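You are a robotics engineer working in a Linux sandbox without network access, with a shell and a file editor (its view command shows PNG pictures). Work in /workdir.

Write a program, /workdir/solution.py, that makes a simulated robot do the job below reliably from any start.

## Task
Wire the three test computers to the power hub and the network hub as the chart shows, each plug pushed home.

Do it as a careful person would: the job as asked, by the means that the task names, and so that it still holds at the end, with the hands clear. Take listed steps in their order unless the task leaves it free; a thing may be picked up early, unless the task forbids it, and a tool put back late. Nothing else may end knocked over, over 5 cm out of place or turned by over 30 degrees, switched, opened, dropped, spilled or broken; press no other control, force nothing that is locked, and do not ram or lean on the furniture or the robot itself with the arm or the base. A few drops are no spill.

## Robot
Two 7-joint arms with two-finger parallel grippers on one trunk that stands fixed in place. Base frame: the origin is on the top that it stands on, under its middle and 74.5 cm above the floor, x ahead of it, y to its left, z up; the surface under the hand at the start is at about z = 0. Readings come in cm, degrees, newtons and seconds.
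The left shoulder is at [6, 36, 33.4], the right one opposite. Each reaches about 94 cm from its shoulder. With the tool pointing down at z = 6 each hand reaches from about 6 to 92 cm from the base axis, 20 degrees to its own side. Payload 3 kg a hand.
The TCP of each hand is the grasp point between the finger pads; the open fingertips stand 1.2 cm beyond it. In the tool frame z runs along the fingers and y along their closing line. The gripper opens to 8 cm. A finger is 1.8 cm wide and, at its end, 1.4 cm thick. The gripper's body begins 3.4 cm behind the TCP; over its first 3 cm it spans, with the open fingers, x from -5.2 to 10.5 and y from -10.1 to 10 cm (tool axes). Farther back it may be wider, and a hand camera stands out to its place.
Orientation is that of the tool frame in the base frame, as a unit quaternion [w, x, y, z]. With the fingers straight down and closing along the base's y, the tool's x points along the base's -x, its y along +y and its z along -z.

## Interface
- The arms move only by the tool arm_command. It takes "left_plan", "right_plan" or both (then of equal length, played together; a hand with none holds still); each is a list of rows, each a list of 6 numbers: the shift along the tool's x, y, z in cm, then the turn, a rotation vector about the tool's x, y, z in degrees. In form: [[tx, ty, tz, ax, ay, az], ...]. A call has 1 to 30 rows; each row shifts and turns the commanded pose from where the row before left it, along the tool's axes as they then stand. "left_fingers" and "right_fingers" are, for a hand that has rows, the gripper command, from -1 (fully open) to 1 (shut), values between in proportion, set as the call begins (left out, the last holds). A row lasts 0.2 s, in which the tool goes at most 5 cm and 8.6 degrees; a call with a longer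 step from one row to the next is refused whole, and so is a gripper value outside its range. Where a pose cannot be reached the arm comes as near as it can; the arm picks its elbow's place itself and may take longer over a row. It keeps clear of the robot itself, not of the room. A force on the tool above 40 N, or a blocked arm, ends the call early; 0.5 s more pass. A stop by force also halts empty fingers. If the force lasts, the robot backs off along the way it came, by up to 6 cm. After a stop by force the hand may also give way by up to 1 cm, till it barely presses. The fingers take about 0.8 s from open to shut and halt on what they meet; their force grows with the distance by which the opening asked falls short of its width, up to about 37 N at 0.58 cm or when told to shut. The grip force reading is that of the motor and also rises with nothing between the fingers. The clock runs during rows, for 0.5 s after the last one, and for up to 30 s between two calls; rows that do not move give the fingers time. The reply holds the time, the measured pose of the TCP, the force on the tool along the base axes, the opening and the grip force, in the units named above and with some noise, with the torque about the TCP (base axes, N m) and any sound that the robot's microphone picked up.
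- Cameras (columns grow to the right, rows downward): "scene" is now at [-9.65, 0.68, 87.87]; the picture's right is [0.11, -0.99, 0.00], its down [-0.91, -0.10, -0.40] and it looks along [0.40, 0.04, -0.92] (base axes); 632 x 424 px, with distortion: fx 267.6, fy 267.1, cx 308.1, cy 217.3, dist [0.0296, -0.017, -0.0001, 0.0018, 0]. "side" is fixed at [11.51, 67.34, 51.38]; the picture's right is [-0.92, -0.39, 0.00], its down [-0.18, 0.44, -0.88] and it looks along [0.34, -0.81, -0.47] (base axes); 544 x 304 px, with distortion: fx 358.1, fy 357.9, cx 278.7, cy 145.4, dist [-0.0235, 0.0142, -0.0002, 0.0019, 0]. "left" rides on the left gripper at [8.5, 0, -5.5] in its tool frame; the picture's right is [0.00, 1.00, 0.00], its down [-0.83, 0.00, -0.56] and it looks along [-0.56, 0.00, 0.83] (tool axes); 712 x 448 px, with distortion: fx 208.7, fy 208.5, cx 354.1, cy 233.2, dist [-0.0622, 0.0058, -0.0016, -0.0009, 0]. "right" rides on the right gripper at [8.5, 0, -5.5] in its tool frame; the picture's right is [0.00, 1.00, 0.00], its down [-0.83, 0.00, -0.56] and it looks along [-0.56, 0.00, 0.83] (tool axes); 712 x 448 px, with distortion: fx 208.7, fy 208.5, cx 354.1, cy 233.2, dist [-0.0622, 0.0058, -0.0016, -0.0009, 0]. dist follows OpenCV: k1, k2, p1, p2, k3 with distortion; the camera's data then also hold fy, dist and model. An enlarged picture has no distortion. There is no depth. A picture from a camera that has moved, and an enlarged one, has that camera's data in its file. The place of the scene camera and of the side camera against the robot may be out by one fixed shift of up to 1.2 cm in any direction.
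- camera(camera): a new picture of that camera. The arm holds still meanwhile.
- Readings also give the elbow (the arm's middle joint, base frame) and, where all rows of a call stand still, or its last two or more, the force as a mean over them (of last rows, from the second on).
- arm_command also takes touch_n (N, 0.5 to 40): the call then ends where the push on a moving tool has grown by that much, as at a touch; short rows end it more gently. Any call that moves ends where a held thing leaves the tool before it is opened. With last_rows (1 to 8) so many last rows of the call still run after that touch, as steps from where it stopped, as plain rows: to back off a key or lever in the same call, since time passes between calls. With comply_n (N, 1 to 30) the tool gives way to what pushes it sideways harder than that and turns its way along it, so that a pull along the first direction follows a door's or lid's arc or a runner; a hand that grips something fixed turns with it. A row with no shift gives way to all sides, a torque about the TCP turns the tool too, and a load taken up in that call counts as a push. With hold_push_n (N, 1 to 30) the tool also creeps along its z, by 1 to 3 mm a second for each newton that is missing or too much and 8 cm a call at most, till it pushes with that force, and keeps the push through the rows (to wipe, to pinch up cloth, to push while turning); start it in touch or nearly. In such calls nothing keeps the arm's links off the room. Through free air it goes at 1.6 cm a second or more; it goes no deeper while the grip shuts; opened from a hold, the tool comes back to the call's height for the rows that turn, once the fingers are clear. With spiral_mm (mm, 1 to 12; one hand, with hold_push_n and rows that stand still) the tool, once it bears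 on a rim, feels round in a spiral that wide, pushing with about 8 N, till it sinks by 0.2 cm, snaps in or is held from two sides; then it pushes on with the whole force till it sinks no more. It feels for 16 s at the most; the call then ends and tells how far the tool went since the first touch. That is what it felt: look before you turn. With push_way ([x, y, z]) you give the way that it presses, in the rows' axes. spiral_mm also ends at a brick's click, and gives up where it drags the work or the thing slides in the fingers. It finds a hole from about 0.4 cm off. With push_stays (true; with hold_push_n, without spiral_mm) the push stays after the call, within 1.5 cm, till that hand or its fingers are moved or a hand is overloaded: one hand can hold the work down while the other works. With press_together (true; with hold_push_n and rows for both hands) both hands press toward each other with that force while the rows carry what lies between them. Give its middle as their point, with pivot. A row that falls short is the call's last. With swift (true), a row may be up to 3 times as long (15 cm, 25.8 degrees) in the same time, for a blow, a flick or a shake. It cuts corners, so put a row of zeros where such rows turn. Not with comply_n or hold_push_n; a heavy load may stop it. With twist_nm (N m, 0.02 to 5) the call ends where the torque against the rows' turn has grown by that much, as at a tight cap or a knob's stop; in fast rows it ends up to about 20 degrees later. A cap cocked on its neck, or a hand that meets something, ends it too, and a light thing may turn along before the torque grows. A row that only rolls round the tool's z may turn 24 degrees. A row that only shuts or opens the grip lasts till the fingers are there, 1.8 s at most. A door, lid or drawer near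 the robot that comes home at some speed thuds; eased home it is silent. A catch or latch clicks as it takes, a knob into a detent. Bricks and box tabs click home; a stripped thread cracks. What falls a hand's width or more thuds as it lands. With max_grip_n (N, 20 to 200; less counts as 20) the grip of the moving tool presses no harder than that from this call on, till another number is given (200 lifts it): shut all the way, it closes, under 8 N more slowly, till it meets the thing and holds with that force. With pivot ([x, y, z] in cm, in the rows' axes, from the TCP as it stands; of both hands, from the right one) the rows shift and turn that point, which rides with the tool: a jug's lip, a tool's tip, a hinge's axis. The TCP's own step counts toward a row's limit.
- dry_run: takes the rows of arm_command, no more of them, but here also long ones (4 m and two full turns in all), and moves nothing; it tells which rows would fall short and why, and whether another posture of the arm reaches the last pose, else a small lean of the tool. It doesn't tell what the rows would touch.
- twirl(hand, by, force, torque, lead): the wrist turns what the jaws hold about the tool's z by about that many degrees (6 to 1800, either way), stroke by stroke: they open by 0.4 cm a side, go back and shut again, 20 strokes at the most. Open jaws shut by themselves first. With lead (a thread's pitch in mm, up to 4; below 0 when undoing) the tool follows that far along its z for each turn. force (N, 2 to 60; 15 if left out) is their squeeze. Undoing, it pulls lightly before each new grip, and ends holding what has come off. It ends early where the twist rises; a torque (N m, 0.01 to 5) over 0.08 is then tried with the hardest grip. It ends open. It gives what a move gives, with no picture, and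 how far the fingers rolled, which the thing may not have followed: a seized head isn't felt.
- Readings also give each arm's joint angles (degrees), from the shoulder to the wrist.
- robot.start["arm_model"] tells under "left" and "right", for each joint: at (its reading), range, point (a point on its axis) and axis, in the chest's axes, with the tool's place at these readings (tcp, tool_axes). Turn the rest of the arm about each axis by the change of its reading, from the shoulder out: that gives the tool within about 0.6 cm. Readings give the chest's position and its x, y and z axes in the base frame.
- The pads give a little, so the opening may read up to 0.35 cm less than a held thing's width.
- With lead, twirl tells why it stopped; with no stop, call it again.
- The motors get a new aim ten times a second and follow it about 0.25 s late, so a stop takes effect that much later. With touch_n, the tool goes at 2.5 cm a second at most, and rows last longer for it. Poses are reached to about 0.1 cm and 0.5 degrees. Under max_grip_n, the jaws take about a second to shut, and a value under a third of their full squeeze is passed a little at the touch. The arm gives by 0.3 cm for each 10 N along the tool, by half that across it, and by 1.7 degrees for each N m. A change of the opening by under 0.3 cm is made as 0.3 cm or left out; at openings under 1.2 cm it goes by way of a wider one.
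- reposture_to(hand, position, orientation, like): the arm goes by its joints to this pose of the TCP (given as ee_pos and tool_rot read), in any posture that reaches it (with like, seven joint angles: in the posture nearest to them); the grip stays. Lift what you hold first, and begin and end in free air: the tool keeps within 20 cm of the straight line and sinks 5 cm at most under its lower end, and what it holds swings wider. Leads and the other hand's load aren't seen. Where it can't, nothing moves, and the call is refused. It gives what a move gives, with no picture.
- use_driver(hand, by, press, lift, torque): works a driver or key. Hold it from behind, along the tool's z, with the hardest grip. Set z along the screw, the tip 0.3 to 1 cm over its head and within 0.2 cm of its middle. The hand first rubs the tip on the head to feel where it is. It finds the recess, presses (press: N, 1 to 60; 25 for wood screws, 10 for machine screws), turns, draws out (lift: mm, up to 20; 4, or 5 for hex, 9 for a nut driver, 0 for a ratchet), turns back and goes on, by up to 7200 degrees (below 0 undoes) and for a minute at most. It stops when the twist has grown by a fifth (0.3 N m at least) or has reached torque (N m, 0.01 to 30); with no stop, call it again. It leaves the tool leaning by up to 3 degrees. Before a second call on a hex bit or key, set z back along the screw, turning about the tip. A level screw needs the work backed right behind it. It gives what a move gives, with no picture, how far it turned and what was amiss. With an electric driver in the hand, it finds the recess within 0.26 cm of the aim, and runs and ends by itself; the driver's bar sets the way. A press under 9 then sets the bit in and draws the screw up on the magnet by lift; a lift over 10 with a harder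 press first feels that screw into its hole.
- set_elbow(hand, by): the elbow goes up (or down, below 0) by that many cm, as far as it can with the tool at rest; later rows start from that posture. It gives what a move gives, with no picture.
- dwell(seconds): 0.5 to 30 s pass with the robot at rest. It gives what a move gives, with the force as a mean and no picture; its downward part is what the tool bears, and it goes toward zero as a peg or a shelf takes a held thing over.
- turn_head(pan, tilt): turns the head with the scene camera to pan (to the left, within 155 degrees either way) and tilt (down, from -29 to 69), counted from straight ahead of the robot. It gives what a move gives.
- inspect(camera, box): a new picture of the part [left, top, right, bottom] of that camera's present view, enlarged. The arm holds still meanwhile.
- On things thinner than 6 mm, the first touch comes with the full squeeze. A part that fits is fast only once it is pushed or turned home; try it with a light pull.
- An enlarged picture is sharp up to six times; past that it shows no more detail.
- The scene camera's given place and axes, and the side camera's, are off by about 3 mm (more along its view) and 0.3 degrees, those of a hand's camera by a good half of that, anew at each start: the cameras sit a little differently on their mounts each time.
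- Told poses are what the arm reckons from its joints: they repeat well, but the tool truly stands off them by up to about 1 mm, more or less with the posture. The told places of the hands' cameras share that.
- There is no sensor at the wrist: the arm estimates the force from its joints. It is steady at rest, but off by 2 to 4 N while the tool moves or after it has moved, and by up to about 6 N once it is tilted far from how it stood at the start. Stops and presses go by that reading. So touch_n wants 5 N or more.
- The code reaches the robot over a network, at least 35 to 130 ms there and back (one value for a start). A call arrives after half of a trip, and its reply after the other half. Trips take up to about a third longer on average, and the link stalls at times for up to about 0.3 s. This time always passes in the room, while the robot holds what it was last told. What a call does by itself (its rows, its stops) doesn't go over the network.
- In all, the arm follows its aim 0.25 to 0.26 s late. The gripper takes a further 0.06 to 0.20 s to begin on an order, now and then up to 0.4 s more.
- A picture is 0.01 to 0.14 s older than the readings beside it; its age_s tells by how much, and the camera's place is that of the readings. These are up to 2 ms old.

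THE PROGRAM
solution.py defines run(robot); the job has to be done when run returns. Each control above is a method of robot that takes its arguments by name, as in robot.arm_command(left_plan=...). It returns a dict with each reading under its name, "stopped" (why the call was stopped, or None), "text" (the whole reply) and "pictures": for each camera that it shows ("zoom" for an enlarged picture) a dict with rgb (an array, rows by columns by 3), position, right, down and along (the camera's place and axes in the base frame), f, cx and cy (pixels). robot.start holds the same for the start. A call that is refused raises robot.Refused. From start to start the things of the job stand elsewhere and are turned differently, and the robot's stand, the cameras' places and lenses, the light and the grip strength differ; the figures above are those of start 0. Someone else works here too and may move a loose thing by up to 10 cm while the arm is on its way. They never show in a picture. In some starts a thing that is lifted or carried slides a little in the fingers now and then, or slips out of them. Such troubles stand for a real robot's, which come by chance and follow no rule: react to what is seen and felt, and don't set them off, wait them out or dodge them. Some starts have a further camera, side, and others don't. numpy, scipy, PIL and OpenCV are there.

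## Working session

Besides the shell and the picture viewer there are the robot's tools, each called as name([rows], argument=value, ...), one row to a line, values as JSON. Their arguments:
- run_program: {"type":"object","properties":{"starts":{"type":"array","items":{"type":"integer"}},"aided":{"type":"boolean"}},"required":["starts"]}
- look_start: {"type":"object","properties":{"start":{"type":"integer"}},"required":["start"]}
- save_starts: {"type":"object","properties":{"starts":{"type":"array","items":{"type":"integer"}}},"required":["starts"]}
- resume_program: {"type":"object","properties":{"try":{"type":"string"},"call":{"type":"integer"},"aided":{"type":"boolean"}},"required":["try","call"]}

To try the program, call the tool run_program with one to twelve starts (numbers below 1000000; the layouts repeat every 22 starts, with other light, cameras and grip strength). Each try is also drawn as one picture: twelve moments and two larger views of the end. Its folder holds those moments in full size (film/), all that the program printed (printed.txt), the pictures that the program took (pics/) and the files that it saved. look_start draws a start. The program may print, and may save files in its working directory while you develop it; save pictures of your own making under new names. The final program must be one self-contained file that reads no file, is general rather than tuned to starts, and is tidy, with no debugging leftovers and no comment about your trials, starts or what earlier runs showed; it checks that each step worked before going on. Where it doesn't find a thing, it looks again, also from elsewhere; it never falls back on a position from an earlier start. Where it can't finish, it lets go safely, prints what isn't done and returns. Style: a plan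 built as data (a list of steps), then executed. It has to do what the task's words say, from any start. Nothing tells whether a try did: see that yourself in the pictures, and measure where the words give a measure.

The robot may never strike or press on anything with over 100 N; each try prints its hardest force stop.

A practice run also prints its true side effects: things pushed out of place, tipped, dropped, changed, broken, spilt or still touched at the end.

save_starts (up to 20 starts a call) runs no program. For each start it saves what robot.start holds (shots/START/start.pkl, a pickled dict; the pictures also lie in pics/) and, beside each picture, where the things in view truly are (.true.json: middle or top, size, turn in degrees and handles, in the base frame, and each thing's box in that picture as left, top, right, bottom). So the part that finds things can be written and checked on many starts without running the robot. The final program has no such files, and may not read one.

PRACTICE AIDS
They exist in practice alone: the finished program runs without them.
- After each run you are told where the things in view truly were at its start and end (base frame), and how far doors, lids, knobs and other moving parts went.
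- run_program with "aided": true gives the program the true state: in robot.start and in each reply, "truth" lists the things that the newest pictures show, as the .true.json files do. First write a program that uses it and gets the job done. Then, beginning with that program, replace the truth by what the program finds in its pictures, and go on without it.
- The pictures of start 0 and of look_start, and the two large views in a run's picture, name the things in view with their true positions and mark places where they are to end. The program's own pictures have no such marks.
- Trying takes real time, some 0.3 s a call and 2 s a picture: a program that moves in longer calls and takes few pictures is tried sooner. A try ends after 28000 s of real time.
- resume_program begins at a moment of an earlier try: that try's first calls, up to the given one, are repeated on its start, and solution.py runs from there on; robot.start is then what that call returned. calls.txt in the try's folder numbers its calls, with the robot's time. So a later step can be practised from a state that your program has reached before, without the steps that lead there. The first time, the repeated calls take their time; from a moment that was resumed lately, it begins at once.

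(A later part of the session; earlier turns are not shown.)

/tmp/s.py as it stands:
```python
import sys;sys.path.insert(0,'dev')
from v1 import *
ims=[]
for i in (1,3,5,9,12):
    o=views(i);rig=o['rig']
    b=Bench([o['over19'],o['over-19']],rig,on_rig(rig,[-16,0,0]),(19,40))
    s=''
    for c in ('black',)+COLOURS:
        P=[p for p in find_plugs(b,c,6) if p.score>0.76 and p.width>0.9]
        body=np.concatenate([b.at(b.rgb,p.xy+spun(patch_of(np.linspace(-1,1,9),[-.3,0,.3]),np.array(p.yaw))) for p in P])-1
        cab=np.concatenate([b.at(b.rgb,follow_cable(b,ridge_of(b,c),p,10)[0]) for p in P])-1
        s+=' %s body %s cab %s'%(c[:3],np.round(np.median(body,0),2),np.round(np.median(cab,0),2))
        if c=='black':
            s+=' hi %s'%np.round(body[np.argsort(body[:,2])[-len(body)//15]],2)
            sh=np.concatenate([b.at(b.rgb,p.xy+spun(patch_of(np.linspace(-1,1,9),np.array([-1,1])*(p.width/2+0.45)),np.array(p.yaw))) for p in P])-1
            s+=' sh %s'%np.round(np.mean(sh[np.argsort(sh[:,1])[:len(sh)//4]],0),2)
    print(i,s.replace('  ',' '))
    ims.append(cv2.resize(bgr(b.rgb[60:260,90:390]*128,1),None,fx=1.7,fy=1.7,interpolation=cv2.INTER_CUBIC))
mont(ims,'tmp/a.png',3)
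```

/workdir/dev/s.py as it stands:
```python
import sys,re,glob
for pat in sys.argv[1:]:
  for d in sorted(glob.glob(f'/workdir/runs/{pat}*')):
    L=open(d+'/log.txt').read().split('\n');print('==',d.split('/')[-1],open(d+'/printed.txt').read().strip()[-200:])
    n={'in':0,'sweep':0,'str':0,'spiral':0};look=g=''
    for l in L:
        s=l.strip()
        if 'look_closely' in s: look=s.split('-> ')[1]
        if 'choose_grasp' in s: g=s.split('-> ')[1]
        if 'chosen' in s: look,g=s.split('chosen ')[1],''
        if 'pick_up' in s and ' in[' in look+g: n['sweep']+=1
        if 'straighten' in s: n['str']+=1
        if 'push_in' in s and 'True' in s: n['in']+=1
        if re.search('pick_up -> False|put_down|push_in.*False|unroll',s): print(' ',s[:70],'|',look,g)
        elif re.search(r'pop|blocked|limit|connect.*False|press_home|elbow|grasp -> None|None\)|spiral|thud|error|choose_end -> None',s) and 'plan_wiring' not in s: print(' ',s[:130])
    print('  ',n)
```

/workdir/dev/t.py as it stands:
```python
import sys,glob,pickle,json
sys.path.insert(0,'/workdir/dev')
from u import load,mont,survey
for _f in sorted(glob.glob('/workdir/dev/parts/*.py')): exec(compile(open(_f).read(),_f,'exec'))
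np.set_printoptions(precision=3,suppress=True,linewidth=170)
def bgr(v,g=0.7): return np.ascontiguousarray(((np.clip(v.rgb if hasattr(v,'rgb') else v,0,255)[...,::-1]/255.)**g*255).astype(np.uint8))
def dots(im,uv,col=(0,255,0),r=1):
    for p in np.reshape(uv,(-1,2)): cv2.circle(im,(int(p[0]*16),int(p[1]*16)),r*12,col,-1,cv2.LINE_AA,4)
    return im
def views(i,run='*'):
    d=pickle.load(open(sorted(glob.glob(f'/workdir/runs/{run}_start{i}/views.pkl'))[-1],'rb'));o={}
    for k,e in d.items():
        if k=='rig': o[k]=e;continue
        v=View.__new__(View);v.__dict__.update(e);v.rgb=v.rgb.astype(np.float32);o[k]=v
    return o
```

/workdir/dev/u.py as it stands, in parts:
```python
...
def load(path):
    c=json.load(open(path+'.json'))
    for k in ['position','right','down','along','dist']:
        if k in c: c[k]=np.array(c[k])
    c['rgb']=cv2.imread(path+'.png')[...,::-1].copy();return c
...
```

```bash
cd /workdir; ls runs; ls runs/013_start6; cat runs/013_start6/log.txt | cut -c1-220 | head -150
```

```text
003_start0
004_start0
005_start0
006_start0
007_start0
007_start12
007_start5
008_start13
008_start2
009_start0
010_start0
011_start1
011_start12
011_start3
011_start5
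011_start9
012_start0
012_start2
013_start0
013_start2
013_start4
013_start6
014_start0
b01.pkl
b02.pkl
b03.pkl
b04.pkl
b05.pkl
b06.pkl
b07.pkl
b08.pkl
b09.pkl
b10.pkl
b100.pkl
b101.pkl
b102.pkl
b103.pkl
b104.pkl
b105.pkl
b106.pkl
b107.pkl
b108.pkl
b109.pkl
b11.pkl
b110.pkl
b111.pkl
b112.pkl
b113.pkl
b114.pkl
b115.pkl
b116.pkl
b117.pkl
b118.pkl
b119.pkl
b12.pkl
b120.pkl
b121.pkl
b122.pkl
b123.pkl
b124.pkl
b125.pkl
b126.pkl
b127.pkl
b128.pkl
b129.pkl
b13.pkl
b130.pkl
b131.pkl
b132.pkl
b133.pkl
b134.pkl
b135.pkl
b136.pkl
b137.pkl
b138.pkl
b139.pkl
b14.pkl
b140.pkl
b141.pkl
b142.pkl
b143.pkl
b144.pkl
b145.pkl
b146.pkl
b147.pkl
b148.pkl
b149.pkl
b15.pkl
b150.pkl
b151.pkl
b152.pkl
b153.pkl
b154.pkl
b155.pkl
b156.pkl
b157.pkl
b158.pkl
b159.pkl
b16.pkl
b160.pkl
b161.pkl
b162.pkl
b163.pkl
b164.pkl
b165.pkl
b166.pkl
b167.pkl
b168.pkl
b169.pkl
b17.pkl
b170.pkl
b171.pkl
b172.pkl
b173.pkl
b174.pkl
b175.pkl
b176.pkl
b177.pkl
b178.pkl
b179.pkl
b18.pkl
b180.pkl
b181.pkl
b182.pkl
b183.pkl
b184.pkl
b185.pkl
b186.pkl
b187.pkl
b188.pkl
b189.pkl
b19.pkl
b190.pkl
b191.pkl
b192.pkl
b193.pkl
b194.pkl
b195.pkl
b196.pkl
b197.pkl
b198.pkl
b199.pkl
b20.pkl
b200.pkl
b201.pkl
b202.pkl
b203.pkl
b204.pkl
b21.pkl
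b22.pkl
b23.pkl
b24.pkl
b25.pkl
b26.pkl
b27.pkl
b28.pkl
b29.pkl
b30.pkl
b31.pkl
b32.pkl
b33.pkl
b34.pkl
b35.pkl
b36.pkl
b37.pkl
b38.pkl
b39.pkl
b40.pkl
b41.pkl
b42.pkl
b43.pkl
b44.pkl
b45.pkl
b46.pkl
b47.pkl
b48.pkl
b49.pkl
b50.pkl
b51.pkl
b52.pkl
b53.pkl
b54.pkl
b55.pkl
b56.pkl
b57.pkl
b58.pkl
b59.pkl
b60.pkl
b61.pkl
b62.pkl
b63.pkl
b64.pkl
b65.pkl
b66.pkl
b67.pkl
b68.pkl
b69.pkl
b70.pkl
b71.pkl
b72.pkl
b73.pkl
b74.pkl
b75.pkl
b76.pkl
b77.pkl
b78.pkl
b79.pkl
b80.pkl
b81.pkl
b82.pkl
b83.pkl
b84.pkl
b85.pkl
b86.pkl
b87.pkl
b88.pkl
b89.pkl
b90.pkl
b91.pkl
b92.pkl
b93.pkl
b94.pkl
b95.pkl
b96.pkl
b97.pkl
b98.pkl
b99.pkl
calls.txt
film
film.png
log.txt
pics
printed.txt
solution.py
  #11 measure_sockets -> True [ 4.54e+01 -6.98e+00  4.17e+00 -2.00e-02] [-0.03 -0.11  0.18]
      straighten [  8. -13.  25. 125.  18.  89.  28.] [ 43. -12.  -7. 125.  13.  87.  33.]
  #17 check_seats -> 0
  #20 loose_leads B02 black -> ((<black round [37.7 15.4] y5 s0.94 w0.92> <black round [37.5 19.9] y4 s0.87 w1.29>) (<black round [36.6 -5.4] y7 s0.89 w1.01> <black flat [36.8 -0.6] y10 s0.92 w1.44>) (<black round [35.6 
  #20 loose_leads B02 red -> ((<red patch [ 33.4 -24.4] y-29 s1.00 w1.33> <red patch [ 35.5 -20.3] y-29 s1.00 w1.41>))
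  #20 loose_leads B02 yellow -> ((<yellow patch [ 35.6 -32.3] y21 s0.96 w1.35> <yellow patch [ 37.4 -36.5] y20 s0.93 w1.37>))
  #20 loose_leads B02 blue -> ((<blue patch [ 38.5 -14. ] y-22 s1.00 w1.50> <blue patch [40.1 -9.7] y-23 s1.00 w1.52>))
  #20 plan_wiring -> ((blue NET-NETWORK 3 [ 39.32 -11.85]) (POWER 3-blue 5 V [35.14  6.34]) (POWER 2-yellow 5 V [36.72 -3.  ]) (red NET-NETWORK 1 [ 34.44 -22.32]) (yellow NET-NETWORK 2 [ 36.49 -34.38]) (POWER 1-red 5 V [
  #23 loose_leads B03 blue -> ((<blue patch [ 38.5 -14. ] y-22 s1.00 w1.50> <blue patch [40.1 -9.7] y-23 s1.00 w1.52>))
  #25 look_closely -> (B04 <blue patch [ 38.6 -14.1] y-22 s1.00 w1.49>)
  #25 choose_grasp -> G([ 38.3 -14.    1.4] y-22 p4 o2.3 b0.0 direct c0.0)
  #25 chosen <blue patch [ 38.6 -14.1] y-22 s1.00 w1.49> G([ 38.3 -14.    1.4] y-22 p4 o2.3 b0.0 direct c0.0) NETWORK 3
  #27 still_there B05 -> True
  #30 pick_up -> True 1.33 0.07
      stop#36 the force on the tool changed by as much as was asked; the c [ 43.88 -28.56   5.07]
      heard#36 snap [ 43.88 -28.56   5.07]
  #39 push_in NETWORK 3 -> True
  #42 loose_leads B06 blue -> ((<blue patch [ 41.1 -11.2] y41 s1.00 w1.50> <blue patch [ 45.1 -30.4] y-0 s1.00 w0.00 @NETWORK 3>))
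  #44 look_closely -> (B07 <blue patch [ 41.2 -11.2] y42 s1.00 w1.50>)
  #44 choose_grasp -> G([ 40.7 -11.4   1.5] y18 p20 o3.3 b0.0 direct c1.2)
  #44 chosen <blue patch [ 41.2 -11.2] y42 s1.00 w1.50> G([ 40.7 -11.4   1.5] y18 p20 o3.3 b0.0 direct c1.2) blue NET
  #46 still_there B08 -> True
  #49 pick_up -> True 1.33 0.03
      stop#55 the force on the tool changed by as much as was asked; the c [ 43.36 -16.76   5.2 ]
      heard#55 snap [ 43.36 -16.76   5.2 ]
  #58 push_in blue NET -> True
  #58 connect blue NET-NETWORK 3 -> True t=82 

      straighten [ 143.   29. -118.  123.   33.   98.   13.] [ 34. -12.   1. 125.  15.  88.  32.]
  #62 loose_leads B09 black -> ((<black round [37.7 15.4] y5 s0.94 w0.92> <black round [37.4 19.9] y4 s0.86 w1.29>) (<black round [35.5  8.6] y-10 s0.91 w1.31> <black round [34.7  4.1] y-10 s0.93 w0.94>) (<black flat [36
  #64 look_closely -> (B10 <black flat [35.8  8.4] y-12 s0.91 w1.65>)
  #64 choose_grasp -> G([35.6  8.4  1.4] y-12 p4 o2.5 b0.0 direct c0.0)
  #64 chosen <black flat [35.8  8.4] y-12 s0.91 w1.65> G([35.6  8.4  1.4] y-12 p4 o2.5 b0.0 direct c0.0) POWER 3
  #66 still_there B11 -> True
  #69 pick_up -> True 1.53 0.08
      heard#75 snap [44.08  7.83  5.2 ]
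  #78 push_in POWER 3 -> True
  #81 loose_leads B12 black -> ((<black round [37.7 15.4] y5 s0.95 w0.92> <black round [37.4 19.9] y4 s0.88 w1.29>) (<black flat [36.8 -0.6] y9 s0.86 w1.54> <black round [36.6 -5.5] y11 s0.92 w1.02>) (<black round [36.9 
  #83 look_closely -> (B13 <black round [36.9  1.7] y-36 s0.79 w1.20>)
  #83 choose_grasp -> G([34.   3.8  1.4] y-38 p4 o1.2 b3.3 c4.2) leave
  #83 chosen <black round [36.9  1.7] y-36 s0.79 w1.20> G([34.   3.8  1.4] y-38 p4 o1.2 b3.3 c4.2) leave blue 5 V
  #85 still_there B14 -> True
  #88 pick_up -> True 0.24 -0.06
  #94 put_down P([31.9  5.   1.4] y-0 p4) 0.00 ->
  #98 loose_leads B15 black -> ((<black round [37.7 15.4] y5 s0.94 w0.92> <black flat [37.4 19.9] y4 s0.87 w1.34>) (<black flat [36.8 -0.7] y9 s0.87 w1.49> <black round [36.6 -5.5] y11 s0.90 w1.02>) (<black round [36.5  
  #100 look_closely -> (B16 <black round [36.6  2.1] y-32 s0.88 w1.20>)
  #100 choose_grasp -> G([35.7  2.7  1.5] y-40 p12 o2.3 b0.7 direct c3.1) leave
  #100 chosen <black round [36.6  2.1] y-32 s0.88 w1.20> G([35.7  2.7  1.5] y-40 p12 o2.3 b0.7 direct c3.1) leave blue 5 V
  #102 still_there B17 -> True
  #105 pick_up -> True 1.02 0.05
      stop#112 the force on the tool changed by as much as was asked; the c [ 43.19 -13.17   5.19]
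      heard#112 snap [ 43.19 -13.17   5.19]
  #115 push_in blue 5 V -> True
  #115 connect POWER 3-blue 5 V -> True t=174 

      straighten [ 49. -13. -12. 126.  12.  86.  34.] [ 44. -13.  -8. 126.  13.  86.  34.]
  #119 loose_leads B18 black -> ((<black round [37.7 15.4] y6 s0.94 w0.86> <black round [37.5 19.9] y4 s0.87 w1.23>) (<black flat [36.8 -0.6] y10 s0.93 w1.44> <black round [36.6 -5.5] y11 s0.93 w1.02>))
  #121 look_closely -> (B19 <black round [36.7 -5.6] y11 s0.97 w1.15>)
  #121 choose_grasp -> G([36.4 -5.7  1.4] y11 p4 o2.0 b0.0 direct c0.0)
  #121 chosen <black round [36.7 -5.6] y11 s0.97 w1.15> G([36.4 -5.7  1.4] y11 p4 o2.0 b0.0 direct c0.0) yellow 5 V
  #123 still_there B20 -> True
  #126 pick_up -> True 1.02 0.08
      stop#132 the force on the tool changed by as much as was asked; the c [43.94 -5.2   5.13]
      heard#132 snap [43.94 -5.2   5.13]
  #135 push_in yellow 5 V -> True
  #138 loose_leads B21 black -> ((<black round [37.7 15.4] y5 s0.95 w0.91> <black round [37.5 19.9] y4 s0.88 w1.29>) (<black flat [38.6  0.5] y24 s0.91 w1.47> <black round [45.1 -4.9] y-0 s1.00 w0.00 @yellow 5 V>))
  #140 look_closely -> (B22 <black flat [38.6  0.4] y24 s0.91 w1.65>)
  #140 choose_grasp -> G([38.3  0.2  1.5] y24 p12 o2.5 b0.0 direct c0.1)
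  #140 chosen <black flat [38.6  0.4] y24 s0.91 w1.65> G([38.3  0.2  1.5] y24 p12 o2.5 b0.0 direct c0.1) POWER 2
  #142 still_there B23 -> True
  #145 pick_up -> True 1.50 0.02
      stop#151 the force on the tool changed by as much as was asked; the c [43.75 11.24  5.25]
      heard#151 snap [43.75 11.24  5.25]
  #154 push_in POWER 2 -> True
  #154 connect POWER 2-yellow 5 V -> True t=232 

      straighten [ 66. -15. -28. 127.   9.  85.  38.] [ 44. -13.  -8. 127.  13.  86.  34.]
  #158 loose_leads B24 red -> ((<red patch [ 33.3 -24.3] y-29 s1.00 w1.33> <red patch [ 35.5 -20.3] y-29 s0.89 w1.36>))
  #160 look_closely -> (B25 <red patch [ 35.6 -20.3] y-27 s0.96 w1.40>)
  #160 choose_grasp -> G([ 35.4 -20.2   1.4] y-27 p4 o2.2 b0.0 direct c0.2)
  #160 chosen <red patch [ 35.6 -20.3] y-27 s0.96 w1.40> G([ 35.4 -20.2   1.4] y-27 p4 o2.2 b0.0 direct c0.2) red NET
  #162 still_there B26 -> True
  #165 pick_up -> True 1.33 0.28
      heard#171 snap [44.05 -0.76  5.18]
  #174 push_in red NET -> True
  #177 loose_leads B27 red -> ((<red patch [ 36.8 -29. ] y-82 s1.00 w1.41> <red patch [45.  -0.1] y-0 s1.00 w0.00 @red NET>))
  #179 look_closely -> (B28 <red patch [ 36.9 -29. ] y-82 s1.00 w1.44>)
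  #179 choose_grasp -> G([ 34.  -17.7   1.5] y-60 p20 o1.2 b11.3 c6.0)
  #179 chosen <red patch [ 36.9 -29. ] y-82 s1.00 w1.44> G([ 34.  -17.7   1.5] y-60 p20 o1.2 b11.3 c6.0) NETWORK 1
  #181 still_there B29 -> True
  #184 pick_up -> True 0.24 -0.04
      stop#187 the force on the tool changed by as much as was asked; the c [26.95 -1.22  1.99]
  #189 put_down P([26.6 -1.   1.5] y-0 p20) 0.00 ->
      heard#191 pop [36.65 -7.85 36.27]
      straighten [ 140.   31. -116.  123.   34.   99.   12.] [ 34. -12.   2. 125.  15.  87.  32.]
  #194 loose_leads B30 red -> ((<red patch [33.  -6.4] y-57 s0.82 w1.06> <red patch [45.1 -0.1] y-0 s1.00 w0.00 @red NET>))
  #196 look_closely -> (B31 <red patch [33.3 -7. ] y-59 s0.87 w1.19>)
  #196 choose_grasp -> G([33.1 -6.7  1.5] y-51 p12 o2.5 b0.0 direct c1.5) in[-0.7 -0.6]
  #196 chosen <red patch [33.3 -7. ] y-59 s0.87 w1.19> G([33.1 -6.7  1.5] y-51 p12 o2.5 b0.0 direct c1.5) in[-0.7 -0.6] NETWORK 1
  #198 still_there B32 -> True
  #204 pick_up -> True 1.33 -0.01
      stop#210 the force on the tool changed by as much as was asked; the c [ 43.16 -21.81   4.79]
      stop#212 it sank and bears again, or is held from two sides; the comm [ 43.94 -21.71   4.37]
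      spiral#212  [ 43.94 -21.71   4.37]
      spiral#218  [ 43.9  -21.93   4.43]
      stop#222 the force on the tool changed by as much as was asked; the c [ 43.72 -21.94   4.99]
      stop#224 it sank and bears again, or is held from two sides; the comm [ 43.86 -21.63   4.9 ]
      spiral#224  [ 43.86 -21.63   4.9 ]
      stop#228 the force on the tool changed by as much as was asked; the c [ 43.79 -21.63   3.9 ]
      stop#230 it sank and bears again, or is held from two sides; the comm [ 43.82 -21.75   3.73]
      spiral#230  [ 43.82 -21.75   3.73]
      spiral#236  [ 44.07 -21.79   5.27]
  #237 push_in NETWORK 1 -> False
      stop#240 the force on the tool changed by as much as was asked; the c [29.14 -7.88  3.39]
  #242 put_down P([29.  -8.   1.5] y-0 p12) 0.00 ->
      straighten [ 74. -14. -35. 125.   8.  86.  38.] [ 44. -12.  -8. 125.  13.  87.  33.]
  #253 press_home blue NET -> False
      stop#255 the force on the tool changed by as much as was asked; the c [ 43.62 -28.49   5.83]
  #259 press_home NETWORK 3 -> False
  #259 check_seats 1 -> 5
  #262 loose_leads B34 red -> ((<red patch [28.1 -9. ] y-164 s0.81 w1.45> <red patch [45.1 -0.1] y-0 s1.00 w0.00 @red NET>))
  #264 look_closely -> (B35 <red patch [28.1 -9.1] y-166 s0.87 w1.45>)
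  #264 choose_grasp -> G([28.3 -9.1  1.4] y194 p4 o2.3 b0.0 direct c0.8) in[-0.8 -0.5] leave
  #264 chosen <red patch [28.1 -9.1] y-166 s0.87 w1.45> G([28.3 -9.1  1.4] y194 p4 o2.3 b0.0 direct c0.8) in[-0.8 -0.5] leave NETWORK 1
  #267 still_there B36 -> True
      stop#272 the force on the tool changed by as much as was asked; the c [28.29 -9.04  1.65]
  #273 pick_up -> True 1.33 0.27
      stop#280 the force on the tool changed by as much as was asked; the c [ 43.68 -21.8    5.16]
      stop#282 it sank and bears again, or is held from two sides; the comm [ 43.76 -21.8    5.12]
      spiral#282  [ 43.76 -21.8    5.12]
      stop#286 the force on the tool changed by as much as was asked; the c [ 44.1  -21.79   4.89]
      heard#286 snap [ 44.1  -21.79   4.89]
  #289 push_in NETWORK 1 -> True
  #289 connect red NET-NETWORK 1 -> True t=523 

      straighten [ 84. -18. -44. 126.   4.  86.  42.] [ 44. -12.  -8. 126.  13.  87.  34.]
  #294 loose_leads B37 yellow -> ((<yellow patch [ 35.8 -32.6] y16 s0.95 w1.38> <yellow patch [ 37.4 -36.5] y20 s0.93 w1.42>))
  #296 look_closely -> (B38 <yellow patch [ 35.9 -32.6] y18 s1.00 w1.45>)
  #296 choose_grasp -> G([ 35.8 -32.6   1.4] y18 p-4 o2.3 b0.0 direct c0.2)
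  #296 chosen <yellow patch [ 35.9 -32.6] y18 s1.00 w1.45> G([ 35.8 -32.6   1.4] y18 p-4 o2.3 b0.0 direct c0.2) yellow NET
  #298 still_there B39 -> True
  #301 pick_up -> True 1.33 -0.02
      stop#307 the force on the tool changed by as much as was asked; the c [43.57 -8.77  4.9 ]
      stop#309 it sank and bears again, or is held from two sides; the comm [43.64 -8.73  4.93]
      spiral#309  [43.64 -8.73  4.93]
      stop#313 the force on the tool changed by as much as was asked; the c [43.01 -8.79  4.62]
      stop#315 it sank and bears again, or is held from two sides; the comm [43.47 -8.77  4.88]
      spiral#315  [43.47 -8.77  4.88]
      stop#319 the force on the tool changed by as much as was asked; the c [43.85 -8.77  5.2 ]
      stop#321 it sank and bears again, or is held from two sides; the comm [44.26 -8.81  5.17]
```

View /workdir/runs/013_start0/film.png

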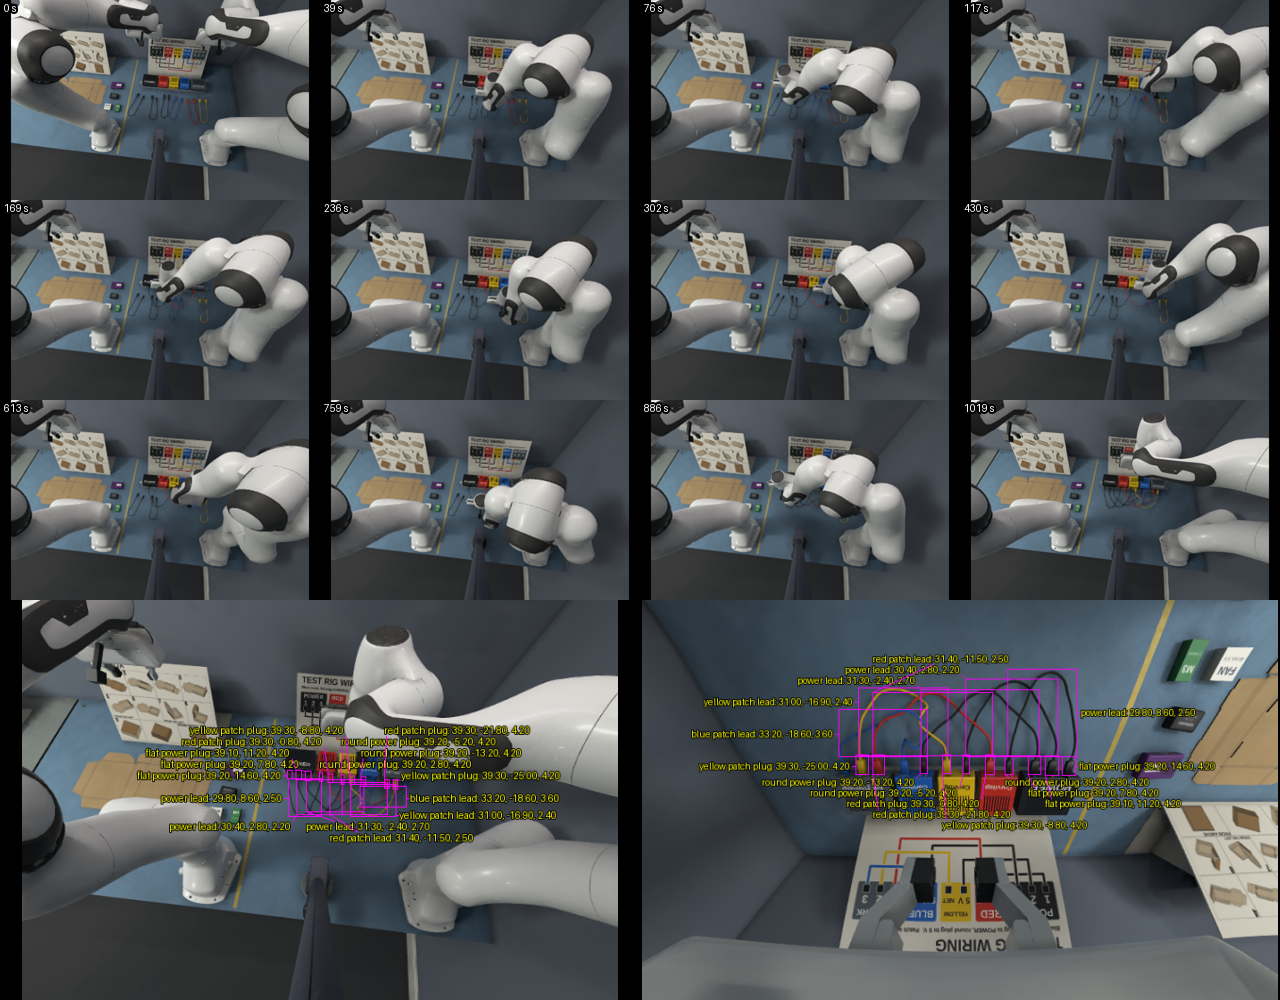

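```bash
cd /workdir; cat dev/exp5.py; cat runs/014_start0/log.txt | cut -c1-200 | tail -30; python - <<'E'
import pickle,numpy as np
S=pickle.load(open('/workdir/shots/0/start.pkl','rb'))
for h in ('left','right'):
    M=S['arm_model'][h];print(h)
    for k in M: print(' ',k,np.round(M[k],2).tolist() if k!='text' else '')
E
python dev/s.py 013_start6 | cut -c1-150 | grep -v spiral | head -60
```

```text
def run(robot):
    robot=Spy(robot);job=Job(robot);job.find_rig();job.choose_hand();h=job.hand
    def rep(t):
        az=yaw_of(h.tcp-20.7*h.axes[:,2]-h.shoulder)
        log(t,np.round(h.tcp),'az%.0f'%az,np.round(h.joints),np.round(_S['elbow']),h.stopped and h.stopped[:30])
    def reset(j3):
        h.move(Pose(np.array([36.,-14,22]),0,-10))
        b=yaw_of(h.tcp-20.7*h.axes[:,2]-h.shoulder);x,y,z,w=map(float,Rotation.from_matrix(h.aim_axes).as_quat())
        h.read(robot.reposture_to(hand='right',position=h.aim.place.tolist(),orientation=[w,x,y,z],like=[float(b-j3),h.joints[1],float(j3),h.joints[3],0.,h.joints[5],float(b)]));h.take_measured();rep('reset%d'%j3)
    for j3 in (0,25,-25):
        reset(j3)
        for p in (-10,0,6,12,18,18,18,0):
            h.move(Pose(np.array([34.,-18,8.5]),0,p),stride=2);rep('  p%d'%p)
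    reset(0)
    for y,p in ((-30,-20),(-30,-10),(-30,-4),(-30,0),(-30,-20),(0,20),(20,20),(0,-25)):
        h.move(Pose(np.array([34.,y,8.5]),0,p),stride=2);rep('  y%d p%d'%(y,p))
    reset(0)
    for yaw in (30,60,90,130,0,-40,-80,0):
        h.move(Pose(np.array([30.,-8,9.]),yaw,10),stride=2);rep('  yaw%d'%(yaw))
    h.read(robot.set_elbow(hand='right',by=15));rep('up')
    h.move(Pose(np.array([36.,-14,22]),0,-10));rep('back')
  p-10 [ 34. -18.   8.] az30 [ 55.   1. -22. 162.  13.  26.  20.] [ 13. -31.  65.] None
  p0 [ 34. -18.   8.] az33 [ 55.   0. -22. 168.  -0.  13.  33.] [ 13. -32.  65.] None
  p6 [ 34. -18.   9.] az35 [ 53.   1. -26. 169. -30.   6.  56.] [ 14. -32.  65.] None
  p12 [ 34. -18.   8.] az37 [ 53.   3. -32. 166. -70.   3.  91.] [ 15. -32.  65.] None
  p18 [ 34. -18.   9.] az40 [-36.   5.  58. 162. -99.  11. 118.] [ 16. -35.  64.] None
  p18 [ 34. -18.   9.] az40 [-36.   5.  57. 162. -99.  11. 118.] [ 16. -35.  64.] None
  p18 [ 34. -18.   9.] az40 [-36.   5.  57. 162. -99.  11. 118.] [ 16. -35.  64.] None
  p0 [ 34. -18.   8.] az37 [-37.   5.  57. 164. -78.   9.  97.] [ 16. -35.  64.] None
reset0 [ 36. -14.  22.] az33 [ 34. -16.   0. 153.   7.  52.  29.] [  5. -37.  66.] None
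  y-30 p-20 [ 34. -30.   9.] az10 [ 23.  -1. -13. 163.   5.  37.   6.] [ 14. -35.  65.] None
  y-30 p-10 [ 34. -30.   9.] az11 [ 23.  -5. -12. 170.   2.  25.   9.] [ 12. -36.  66.] None
  y-30 p-4 [ 34. -30.   9.] az12 [ 22.  -6. -11. 173.  -2.  16.  13.] [ 11. -36.  66.] None
  y-30 p0 [ 34. -30.   9.] az12 [-57. -32.  92. 169.  74.  34. -37.] [  4. -17.  60.] None
  y-30 p-20 [ 34. -30.   9.] az10 [-73. -34.  95. 159.  51.  54. -27.] [  9. -16.  59.] None
  y0 p20 [34. -0.  8.] az60 [-45. -46. 117. 145.  71.  21.  12.] [ -7. -13.  53.] None
  y20 p20 [34. 20.  8.] az70 [-62. -51. 128. 114.  37.  31.  48.] [-1. -8. 49.] None
  y0 p-25 [34. -0.  9.] az44 [-88. -28. 135. 131.  45.  58.  13.] [ 11. -16.  59.] None
      stop#43 the arm was blocked (forearm on something outside); the comm [ 35.79 -13.11  21.13]
      elbow (11.70 -43.31 64.72)
reset0 [ 36. -13.  21.] az34 [ 33. -14.   2. 152.   8.  51.  29.] [  6. -36.  66.] None
  yaw30 [30. -8.  9.] az51 [ 35.   4.   6. 164. -42.   3.  53.] [ 14. -29.  64.] None
  yaw60 [30. -8.  9.] az48 [  8.   5.  35. 166. -17.   0.   0.] [ 14. -30.  64.] None
  yaw90 [30. -8.  9.] az45 [-26.  11.  65. 165. -21.   4. -31.] [ 18. -33.  64.] None
  yaw130 [30. -8.  9.] az44 [-38.  21.  73. 160. -34.  18. -64.] [ 21. -38.  62.] None
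  yaw0 [30. -8.  9.] az54 [ 46.   3.  -2. 162. -43.  10.  86.] [ 13. -29.  64.] None
  yaw-40 [30. -8.  9.] az55 [ 48.   3.   0. 160. -31.  19. 118.] [ 13. -29.  64.] None
  yaw-80 [30. -8.  9.] az53 [130.  17. -72. 157.  21.  28. 119.] [  4. -22.  63.] None
  yaw0 [30. -8.  9.] az54 [122.   9. -68. 165.  -1.   6.  56.] [  8. -25.  64.] None
up [30. -8.  9.] az54 [122.   9. -68. 165.  -1.   6.  56.] [  8. -25.  64.] None
back [ 36. -14.  22.] az33 [ 151.   34. -117.  150.   39.   64.    4.] [ -3. -22.  62.] None
left
  at [18.98, -2.86, 5.12, 123.48, 0.3, 59.37, 23.95]
  range [[-164.0, 164.0], [-99.0, 99.0], [-164.0, 164.0], [6.0, 174.0], [-164.0, 164.0], [-33.0, 179.0], [-209.0, 119.0]]
  point [[6.0, 36.0, 0.0], [6.0, 36.0, 0.0], [4.51, 36.51, 31.56], [12.03, 33.15, 31.97], [46.05, 18.0, 19.51], [46.05, 18.0, 19.51], [54.1, 14.42, 8.81]]
  axis [[0.0, 0.0, -1.0], [0.33, 0.95, 0.0], [0.05, -0.02, -1.0], [0.41, 0.91, 0.0], [-0.79, 0.35, 0.51], [0.41, 0.91, 0.0], [0.0, 0.0, 1.0]]
== 013_start6 Not done: blue NET to NETWORK 3.
Not done: red NET to NETWORK 1.
  #94 put_down P([31.9  5.   1.4] y-0 p4) 0.00 -> | <black round [36.9  1.7] y-36 s0.79 w1.20> G([34.   3.8  1.4] y-38 p4 o1.2 b3.3 c4.2) leave blue 5
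  #189 put_down P([26.6 -1.   1.5] y-0 p20) 0.00 -> | <red patch [ 36.9 -29. ] y-82 s1.00 w1.44> G([ 34.  -17.7   1.5] y-60 p20 o1.2 b11.3 c6.0) NETWO
  heard#191 pop [36.65 -7.85 36.27]
  #237 push_in NETWORK 1 -> False | <red patch [33.3 -7. ] y-59 s0.87 w1.19> G([33.1 -6.7  1.5] y-51 p12 o2.5 b0.0 direct c1.5) in[-0.7 -0.6] NETWORK 
  #242 put_down P([29.  -8.   1.5] y-0 p12) 0.00 -> | <red patch [33.3 -7. ] y-59 s0.87 w1.19> G([33.1 -6.7  1.5] y-51 p12 o2.5 b0.0 direct c1.5) in[-
  #253 press_home blue NET -> False
  #259 press_home NETWORK 3 -> False
  #339 put_down P([ 31.7 -14.    1.5] y-0 p12) 0.00 -> | <yellow patch [ 38.5 -30.6] y-64 s1.00 w1.45> G([ 35.4 -24.7   1.5] y-59 p12 o1.2 b6.3 c4.8) 
  #351 pick_up -> False 2.38 5.79 | <yellow patch [ 39.3 -15. ] y-16 s1.00 w1.49> G([ 39.  -14.9   1.5] y-16 p12 o2.3 b0.0 direct c0.1) NETWORK 2 
  #363 pick_up -> False 2.89 5.65 | <yellow patch [ 40.1 -15.2] y-21 s1.00 w1.44> G([ 39.7 -15.2   1.5] y-5 p12 o2.9 b0.0 direct c3.4) leave NETWORK 2
  #381 put_down P([ 31.7 -14.    1.5] y-0 p12) 0.00 -> | <yellow patch [ 40.3 -15.3] y-22 s1.00 w1.44> G([ 37.  -14.    1.5] y-22 p12 o1.2 b3.3 c4.2) 
  stop#383 the arm was blocked (forearm on something outside); the comm [ 33.88 -12.12  17.93]
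  heard#383 pop, pop, thud [ 33.88 -12.12  17.93]
  elbow (13.21 -44.52 64.09)
  stop#384 the arm was blocked (forearm on something outside); the comm [ 33.85 -12.14  18.16]
  elbow (12.89 -44.50 64.22)
  #396 pick_up -> False 2.79 5.98 | <yellow patch [ 30.  -16.2] y-82 s0.95 w1.40> G([ 29.9 -16.1   1.4] y-66 p-4 o2.8 b0.0 direct c2.4) in[4.6 0.7] NE
  stop#398 the arm was blocked (forearm on something outside); the comm [ 31.63 -14.03  16.12]
  elbow (10.68 -44.20 64.69)
  #408 press_home yellow 5 V -> True
  #415 press_home red NET -> True
  #421 press_home NETWORK 1 -> False
  #428 press_home yellow NET -> True
  #435 press_home POWER 2 -> True
  #442 press_home blue 5 V -> True
  #449 press_home POWER 3 -> True
  #530 press_home red NET -> False
  #546 pick_up -> False 3.20 5.89 | <red patch [40.8 -0.5] y36 s1.00 w1.45> G([39.9 -1.   1.5] y12 p12 o3.2 b0.7 direct c1.6) in[-0.3  1.2] leave red 
  #557 pick_up -> False 2.31 6.89 | <red patch [41.2 -1.2] y27 s0.94 w1.45> G([37.9 -2.8  1.5] y14 p12 o2.3 b3.3 c4.8) leave red NET 
  #568 pick_up -> False 2.31 6.84 | <red patch [41.2 -1.2] y27 s0.95 w1.40> G([37.9 -2.9  1.5] y14 p12 o2.3 b3.3 c4.8) leave red NET 
  #579 pick_up -> False 2.31 6.94 | <red patch [41.2 -1.2] y27 s0.95 w1.40> G([37.9 -2.9  1.5] y14 p12 o2.3 b3.3 c4.7) leave red NET 
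  #590 pick_up -> False 2.31 7.00 | <red patch [41.2 -1.2] y27 s0.95 w1.45> G([37.9 -2.9  1.5] y14 p12 o2.3 b3.3 c4.7) leave red NET 
  #601 pick_up -> False 2.31 6.89 | <red patch [41.2 -1.3] y27 s0.96 w1.40> G([37.9 -2.9  1.5] y14 p12 o2.3 b3.3 c4.7) leave red NET 
  #612 pick_up -> False 2.31 7.01 | <red patch [41.2 -1.2] y27 s0.95 w1.39> G([37.9 -2.9  1.5] y14 p12 o2.3 b3.3 c4.7) leave red NET 
  #623 pick_up -> False 2.31 6.97 | <red patch [41.2 -1.2] y27 s0.94 w1.45> G([37.9 -2.9  1.5] y14 p12 o2.3 b3.3 c4.8) leave red NET 
  #634 pick_up -> False 2.31 6.90 | <red patch [41.2 -1.2] y27 s0.94 w1.40> G([37.9 -2.9  1.5] y14 p12 o2.3 b3.3 c4.8) leave red NET 
  #645 pick_up -> False 2.31 6.98 | <red patch [41.2 -1.2] y27 s0.95 w1.40> G([37.9 -2.8  1.5] y14 p12 o2.3 b3.3 c4.7) leave red NET 
  #645 connect red NET-NETWORK 1 -> False t=1075
  #650 choose_end -> None
  #653 choose_end -> None
  #657 choose_end -> None
  #660 choose_end -> None
  #663 choose_end -> None
  #663 connect blue NET-NETWORK 3 -> False t=1088
  #678 pick_up -> False 2.31 6.94 | <red patch [41.2 -1.2] y27 s0.95 w1.40> G([37.9 -2.9  1.5] y14 p12 o2.3 b3.3 c4.8) leave red NET 
  #688 pick_up -> False 2.31 7.01 | <red patch [41.2 -1.2] y27 s0.95 w1.40> G([37.9 -2.9  1.5] y14 p12 o2.3 b3.3 c4.7) leave red NET 
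  #699 pick_up -> False 2.31 6.88 | <red patch [41.2 -1.2] y27 s0.95 w1.40> G([37.9 -2.8  1.5] y14 p12 o2.3 b3.3 c4.8) leave red NET 
  #710 pick_up -> False 2.31 6.99 | <red patch [41.2 -1.2] y27 s0.95 w1.40> G([37.9 -2.8  1.5] y14 p12 o2.3 b3.3 c4.8) leave red NET 
  #721 pick_up -> False 2.31 6.93 | <red patch [41.2 -1.2] y27 s0.95 w1.45> G([37.9 -2.9  1.5] y14 p12 o2.3 b3.3 c4.8) leave red NET 
  #732 pick_up -> False 2.31 6.90 | <red patch [41.1 -1.2] y27 s0.95 w1.40> G([37.9 -2.8  1.5] y14 p12 o2.3 b3.3 c4.7) leave red NET 
  #743 pick_up -> False 2.31 6.98 | <red patch [41.2 -1.2] y27 s0.95 w1.40> G([37.9 -2.8  1.5] y14 p12 o2.3 b3.3 c4.8) leave red NET 
  #754 pick_up -> False 2.31 6.84 | <red patch [41.2 -1.2] y27 s0.95 w1.40> G([37.9 -2.9  1.5] y14 p12 o2.3 b3.3 c4.8) leave red NET 
  #765 pick_up -> False 2.31 6.94 | <red patch [41.2 -1.2] y27 s0.95 w1.45> G([37.9 -2.8  1.5] y14 p12 o2.3 b3.3 c4.8) leave red NET 
  #776 pick_up -> False 2.31 6.88 | <red patch [41.2 -1.2] y27 s0.95 w1.40> G([37.9 -2.8  1.5] y14 p12 o2.3 b3.3 c4.7) leave red NET 
  #776 connect red NET-NETWORK 1 -> False t=1205
  #781 choose_end -> None
  #784 choose_end -> None
  #787 choose_end -> NoneTraceback (most recent call last):
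  File "<stdin>", line 5, in <module>
    return _wrapfunc(a, 'round', decimals=decimals, out=out)
    return _wrapit(obj, method, *args, **kwds)
    result = getattr(arr, method)(*args, **kwds)
numpy._core._exceptions._UFuncOutputCastingError: Cannot cast ufunc 'multiply' output from dtype('float64') to dtype('bool') with casting rule 'same_kind'
```

```bash
cd /workdir; grep -n -B6 -A2 '#351 pick_up\|#557 pick_up' runs/013_start6/log.txt | cut -c1-200; sed -n '346,352p;552,558p' runs/013_start6/calls.txt | cut -c1-330
```

```text
162-  #344 loose_leads B43 yellow -> ((<yellow patch [ 39.3 -15. ] y-15 s1.00 w1.47> <yellow patch [45.  -8.8] y-0 s1.00 w0.00 @yellow NET>))
163-  #346 look_closely -> (B44 <yellow patch [ 39.3 -15. ] y-16 s1.00 w1.49>)
164-  #346 choose_grasp -> G([ 39.  -14.9   1.5] y-16 p12 o2.3 b0.0 direct c0.1)
165-  #346 chosen <yellow patch [ 39.3 -15. ] y-16 s1.00 w1.49> G([ 39.  -14.9   1.5] y-16 p12 o2.3 b0.0 direct c0.1) NETWORK 2
166-  #348 still_there B45 -> True
167-      stop#350 the force on the tool changed by as much as was asked; the c [ 39.18 -14.85   3.21]
168:  #351 pick_up -> False 2.38 5.79
169-      straighten [ 56. -13. -18. 126.  11.  86.  35.] [ 46. -12. -10. 126.  12.  86.  34.]
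170-  #356 loose_leads B46 yellow -> ((<yellow patch [ 40.  -15.2] y-21 s1.00 w1.44> <yellow patch [45.1 -8.8] y-0 s1.00 w0.00 @yellow NET>))
--
270-  #553 look_closely -> (B71 <red patch [41.2 -1.2] y27 s0.94 w1.45>)
271-  #553 choose_grasp -> G([37.9 -2.8  1.5] y14 p12 o2.3 b3.3 c4.8) leave
272-  #555 look_closely -> (B72 <red patch [ 43.5 -18.5] y49 s0.72 w1.53>)
273-  #555 choose_grasp -> G([ 40.8 -21.1   1.5] y4 p20 o2.3 b3.3 c4.8) in[ 0. -0.]
274-  #555 chosen <red patch [41.2 -1.2] y27 s0.94 w1.45> G([37.9 -2.8  1.5] y14 p12 o2.3 b3.3 c4.8) leave red NET
275-  #557 still_there B73 -> False
276:  #557 pick_up -> False 2.31 6.89
277-      straighten [ 56. -12. -20. 125.  11.  87.  35.] [ 44. -12.  -8. 125.  13.  87.  33.]
278-  #562 loose_leads B74 red -> ((<red patch [41.3 -1.1] y27 s0.93 w1.42> <red patch [ 43.4 -18.8] y66 s0.77 w1.29>))
346 634.3 s inspect
347 636.6 s arm_command
348 636.6 s inspect
349 638.0 s arm_command
350 640.6 s arm_command
351 642.2 s arm_command
352 643.0 s arm_command
552 976.0 s arm_command
553 976.0 s inspect
554 978.1 s arm_command
555 978.2 s inspect
556 980.5 s arm_command
557 980.5 s inspect
558 981.3 s arm_command
```

```bash
cd /workdir; cat > tmp/l1.py <<'E'
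import json,glob,numpy as np
for i in range(22):
    T=[]
    for f in sorted(glob.glob(f'shots/{i}/pics/*.true.json')):
        d=json.load(open(f));T+=d if isinstance(d,list) else d.get('things',d)
    if i==0: print(json.dumps(T[0])[:400])
    seen=set();out=[]
    for t in T:
        n=t.get('name','');
        if 'plug' in n:
            p=tuple(np.round(t.get('middle',t.get('top'))[:2]).astype(int).tolist())
            if p not in seen: seen.add(p);out.append((n[0],*p))
    print(i,' '.join('%s%d,%d'%o for o in sorted(out,key=lambda o:-o[2])))
E
python tmp/l1.py
```

```text
{"name": "power lead", "centre": [22.8, 20.4, 0.3], "corners": [[16.8, 20.7, 0.2], [29.5, 15.8, 0.6], [30.9, 20.2, 0.5], [17.8, 24.0, 0.2]], "top_z": 0.6}Traceback (most recent call last):
  File "/workdir/tmp/l1.py", line 11, in <module>
    p=tuple(np.round(t.get('middle',t.get('top'))[:2]).astype(int).tolist())
                     ~~~~~~~~~~~~~~~~~~~~~~~~~~~~^^^^
TypeError: 'NoneType' object is not subscriptable
```

```bash
cd /workdir; sed -i "s/t.get('middle',t.get('top'))/t['centre']/" tmp/l1.py; python tmp/l1.py | tail -22; python - <<'E'
import pickle,numpy as np
S=pickle.load(open('/workdir/shots/0/start.pkl','rb'))
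print(S['arm_model']['right']['range'],S['arm_model']['left'].keys())
for i in (0,1,2,3,12,16,18,22,23):
    S=pickle.load(open(f'/workdir/shots/{i}/start.pkl','rb'));print(i,S['left_ee_pos'],S['right_ee_pos'],S['left_joint angles'],S['chest position'])
E
cat dev/u.py dev/v1.py | head -60
```

```text
0 f33,20 r32,15 f32,8 r31,5 f34,-1 r34,-4 r32,-19 r33,-24 y34,-28 y34,-32
1 f32,14 r32,10 f41,8 r40,4 f36,-3 r34,-7 r40,-26 r41,-30 y33,-35 y34,-40
2 f34,24 r32,20 f34,13 r34,8 f30,1 r32,-3 r36,-18 r35,-23 y35,-33 y34,-38
3 f35,21 r34,17 f29,12 r31,8 f29,-1 r27,-5 r35,-18 r36,-22 y38,-34 y37,-39
4 f41,16 r40,11 f42,6 r42,1 f38,-6 r39,-10 r35,-24 r34,-28 y38,-36 y40,-41
5 f23,17 f36,14 r24,12 r34,10 f33,2 r31,-3 r25,-7 r25,-12 y37,-31 y36,-34
6 f38,20 r38,15 f36,8 r35,4 f37,-1 r37,-6 r36,-20 r34,-24 y36,-32 y38,-36
7 f38,16 r36,12 f32,3 f40,2 r30,-1 r40,-2 r34,-24 r33,-29 y34,-35 y35,-39
8 f40,26 r40,21 f29,9 r28,4 f36,-8 r36,-13 r34,-18 r34,-22 y30,-27 y33,-31
9 f33,13 r31,9 f40,5 r40,0 f38,-3 r38,-8 r39,-24 r37,-28 y39,-39 y40,-43
10 f37,21 r35,17 f33,8 r34,4 f36,-6 r36,-10 r29,-20 r28,-25 y40,-35 y41,-40
11 f33,20 r35,16 f27,7 r26,2 f33,-1 r32,-5 r30,-20 r26,-23 y33,-31 y35,-35
12 f37,-5 r40,-9 f35,-17 r33,-21 f40,-25 r40,-29 r41,-46 y27,-46 r41,-50 y27,-51
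13 f34,15 r36,11 f36,4 r38,0 f38,-5 r38,-10 r40,-23 r41,-28 y33,-35 y34,-40
14 f38,22 r36,18 f34,11 r33,6 f28,-1 r28,-6 r29,-20 r27,-25 y39,-34 y37,-38
15 f38,23 r40,20 f25,3 f33,1 r24,-2 r33,-4 r31,-17 r30,-22 y37,-34 y38,-38
16 f45,10 r48,7 f38,-4 r38,-9 f35,-14 r35,-18 r36,-35 r37,-39 y26,-42 y28,-46
17 f29,21 r28,16 f28,11 r28,7 f31,0 r30,-4 r30,-19 r28,-23 y37,-35 y37,-39
18 f32,8 r31,4 f28,-3 r27,-8 f34,-8 r36,-12 r25,-22 r24,-26 y37,-42 y40,-46
19 f38,16 r36,12 f39,3 r38,-1 f36,-6 r34,-11 r32,-25 r34,-30 y39,-37 y38,-41
20 f30,19 r32,15 f30,9 r31,4 f29,-2 r29,-6 r31,-20 r31,-23 y34,-34 y35,-38
21 f33,18 r31,14 f32,8 r30,4 f29,0 r28,-5 r34,-21 r35,-23 y34,-34 y34,-38
[[-164.0, 164.0], [-99.0, 99.0], [-164.0, 164.0], [6.0, 174.0], [-164.0, 164.0], [-33.0, 179.0], [-209.0, 119.0]] dict_keys(['at', 'range', 'point', 'axis', 'slides', 'tcp', 'tool_axes'])
0 [54.1, 14.4, 32.2] [49.7, -23.68, 34.55] [19.0, -2.9, 5.1, 123.5, 0.3, 59.4, 24.0] [-0.0, -0.0, 33.38]
1 [57.72, 15.77, 27.2] [51.81, -30.84, 24.43] [16.6, 5.1, 4.8, 121.4, -0.5, 53.6, 21.8] [-0.01, 0.01, 33.4]
2 [52.57, 16.76, 28.68] [53.28, -34.61, 28.44] [18.1, -4.4, 4.3, 130.8, 0.4, 53.6, 22.2] [-0.01, -0.0, 33.41]
3 [58.78, 12.43, 34.35] [52.5, -26.5, 27.96] [20.4, 4.8, 3.8, 110.9, -0.4, 64.4, 24.3] [-0.01, -0.02, 33.39]
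12 [55.6, -6.47, 28.81] [41.72, -44.61, 28.69] [36.4, 20.4, 4.8, 97.6, -1.9, 62.1, 41.8] [0.01, -0.0, 33.4]
16 [55.52, -6.9, 30.59] [45.8, -46.22, 35.2] [34.5, 20.0, 7.4, 95.5, -2.8, 64.6, 42.6] [-0.01, 0.01, 33.4]
18 [55.17, 3.97, 27.49] [38.27, -40.19, 33.63] [28.5, 10.0, 4.8, 114.5, -0.9, 55.6, 33.8] [0.01, 0.01, 33.4]
22 [54.59, 12.44, 32.96] [51.39, -23.8, 30.65] [19.1, -1.1, 6.8, 120.3, 0.2, 60.8, 25.8] [0.0, -0.01, 33.41]
23 [68.2, 13.98, 30.69] [50.09, -34.84, 33.99] [15.4, 20.8, 4.7, 94.0, -1.9, 65.3, 20.6] [-0.0, -0.0, 33.39]
import json,cv2,numpy as np,sys
sys.path.insert(0,'/workdir/dev')
from base import *
def load(path):
    c=json.load(open(path+'.json'))
    for k in ['position','right','down','along','dist']:
        if k in c: c[k]=np.array(c[k])
    c['rgb']=cv2.imread(path+'.png')[...,::-1].copy();return c
def mont(paths,out,cols=2,scale=1,gamma=1):
    ims=[]
    for p in paths:
        im=cv2.imread(p) if isinstance(p,str) else p
        im=cv2.resize(im,None,fx=scale,fy=scale,interpolation=cv2.INTER_AREA if scale<1 else cv2.INTER_CUBIC)
        if gamma!=1: im=((im/255.)**gamma*255).astype(np.uint8)
        if isinstance(p,str): cv2.putText(im,p.split('/')[-1][:-4],(5,18),0,0.55,(0,255,255),1)
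        ims.append(im)
    H=max(i.shape[0] for i in ims);W=max(i.shape[1] for i in ims)
    rows=(len(ims)+cols-1)//cols
    o=np.zeros((rows*H,cols*W,3),np.uint8)
    for k,im in enumerate(ims):
        o[k//cols*H:k//cols*H+im.shape[0],k%cols*W:k%cols*W+im.shape[1]]=im
    cv2.imwrite(out,o)
import pickle,glob
def survey(i):
    f=sorted(glob.glob(f'/workdir/runs/*_start{i}/survey.pkl'))[-1]
    s=pickle.load(open(f,'rb'))
    for e in s['log']: e['pic']['rgb']=cv2.imdecode(e['pic']['rgb'],1)
    return s
import sys,time;sys.path.insert(0,'dev')
from t import *
def show(b,plugs=(),paths=()):
    im=np.zeros((*b.seen.shape,3),np.float32)+40*b.seen[...,None]
    for c,col in (('black',(200,200,200)),('red',(0,0,215)),('yellow',(0,200,200)),('blue',(215,80,0))): im+=b.maps[c][...,None]*np.array(col)
    im=np.clip(im,0,255).astype(np.uint8)
    for p in paths: cv2.polylines(im,[(b.pixels(p)*16).astype(np.int32)],False,tuple(int(x) for x in np.random.randint(0,160,3)),1,cv2.LINE_AA,4)
    for p in plugs:
        a,c=b.pixels(p.xy),b.pixels(p.xy+2.4*heading(p.yaw)[:2])
        cv2.arrowedLine(im,tuple(a.astype(int)),tuple(c.astype(int)),(0,255,0),1,cv2.LINE_AA)
        cv2.putText(im,'%.2f/%.1f'%(p.score,p.width),tuple((c+[-25,-4]).astype(int)),0,0.35,(255,0,255),1)
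    return im
if __name__=='__main__':
    ims=[]
    for i in (1,3,5,9,12):
        o=views(i);rig=o['rig'];t=time.time()
        b=Bench([o['over19'],o['over-19']],rig,on_rig(rig,[-16,0,0]),(19,40));t1=time.time()
        P=[p for c in ('black',)+COLOURS for p in find_plugs(b,c,10 if c=='black' else 4)];t2=time.time()
        B=[p for p in P if p.colour=='black'];r=ridge_of(b,'black');paths=[]
        for p in B[:6]:
            _,arr=follow_cable(b,r,p,35,[q for q in B if q is not p])
            best=sorted(arr.items(),key=lambda e:e[1][0])[:2];paths.append(best[0][1][1])
            print(i,B.index(p),p.xy,[(B.index(g),round(c,1),len(pp)/2) for g,(c,pp) in best])
        print(round(t1-t,1),round(t2-t1,1),round(time.time()-t2,1))
        ims.append(show(b,P,paths))
    mont(ims,'tmp/a.png',2)
```

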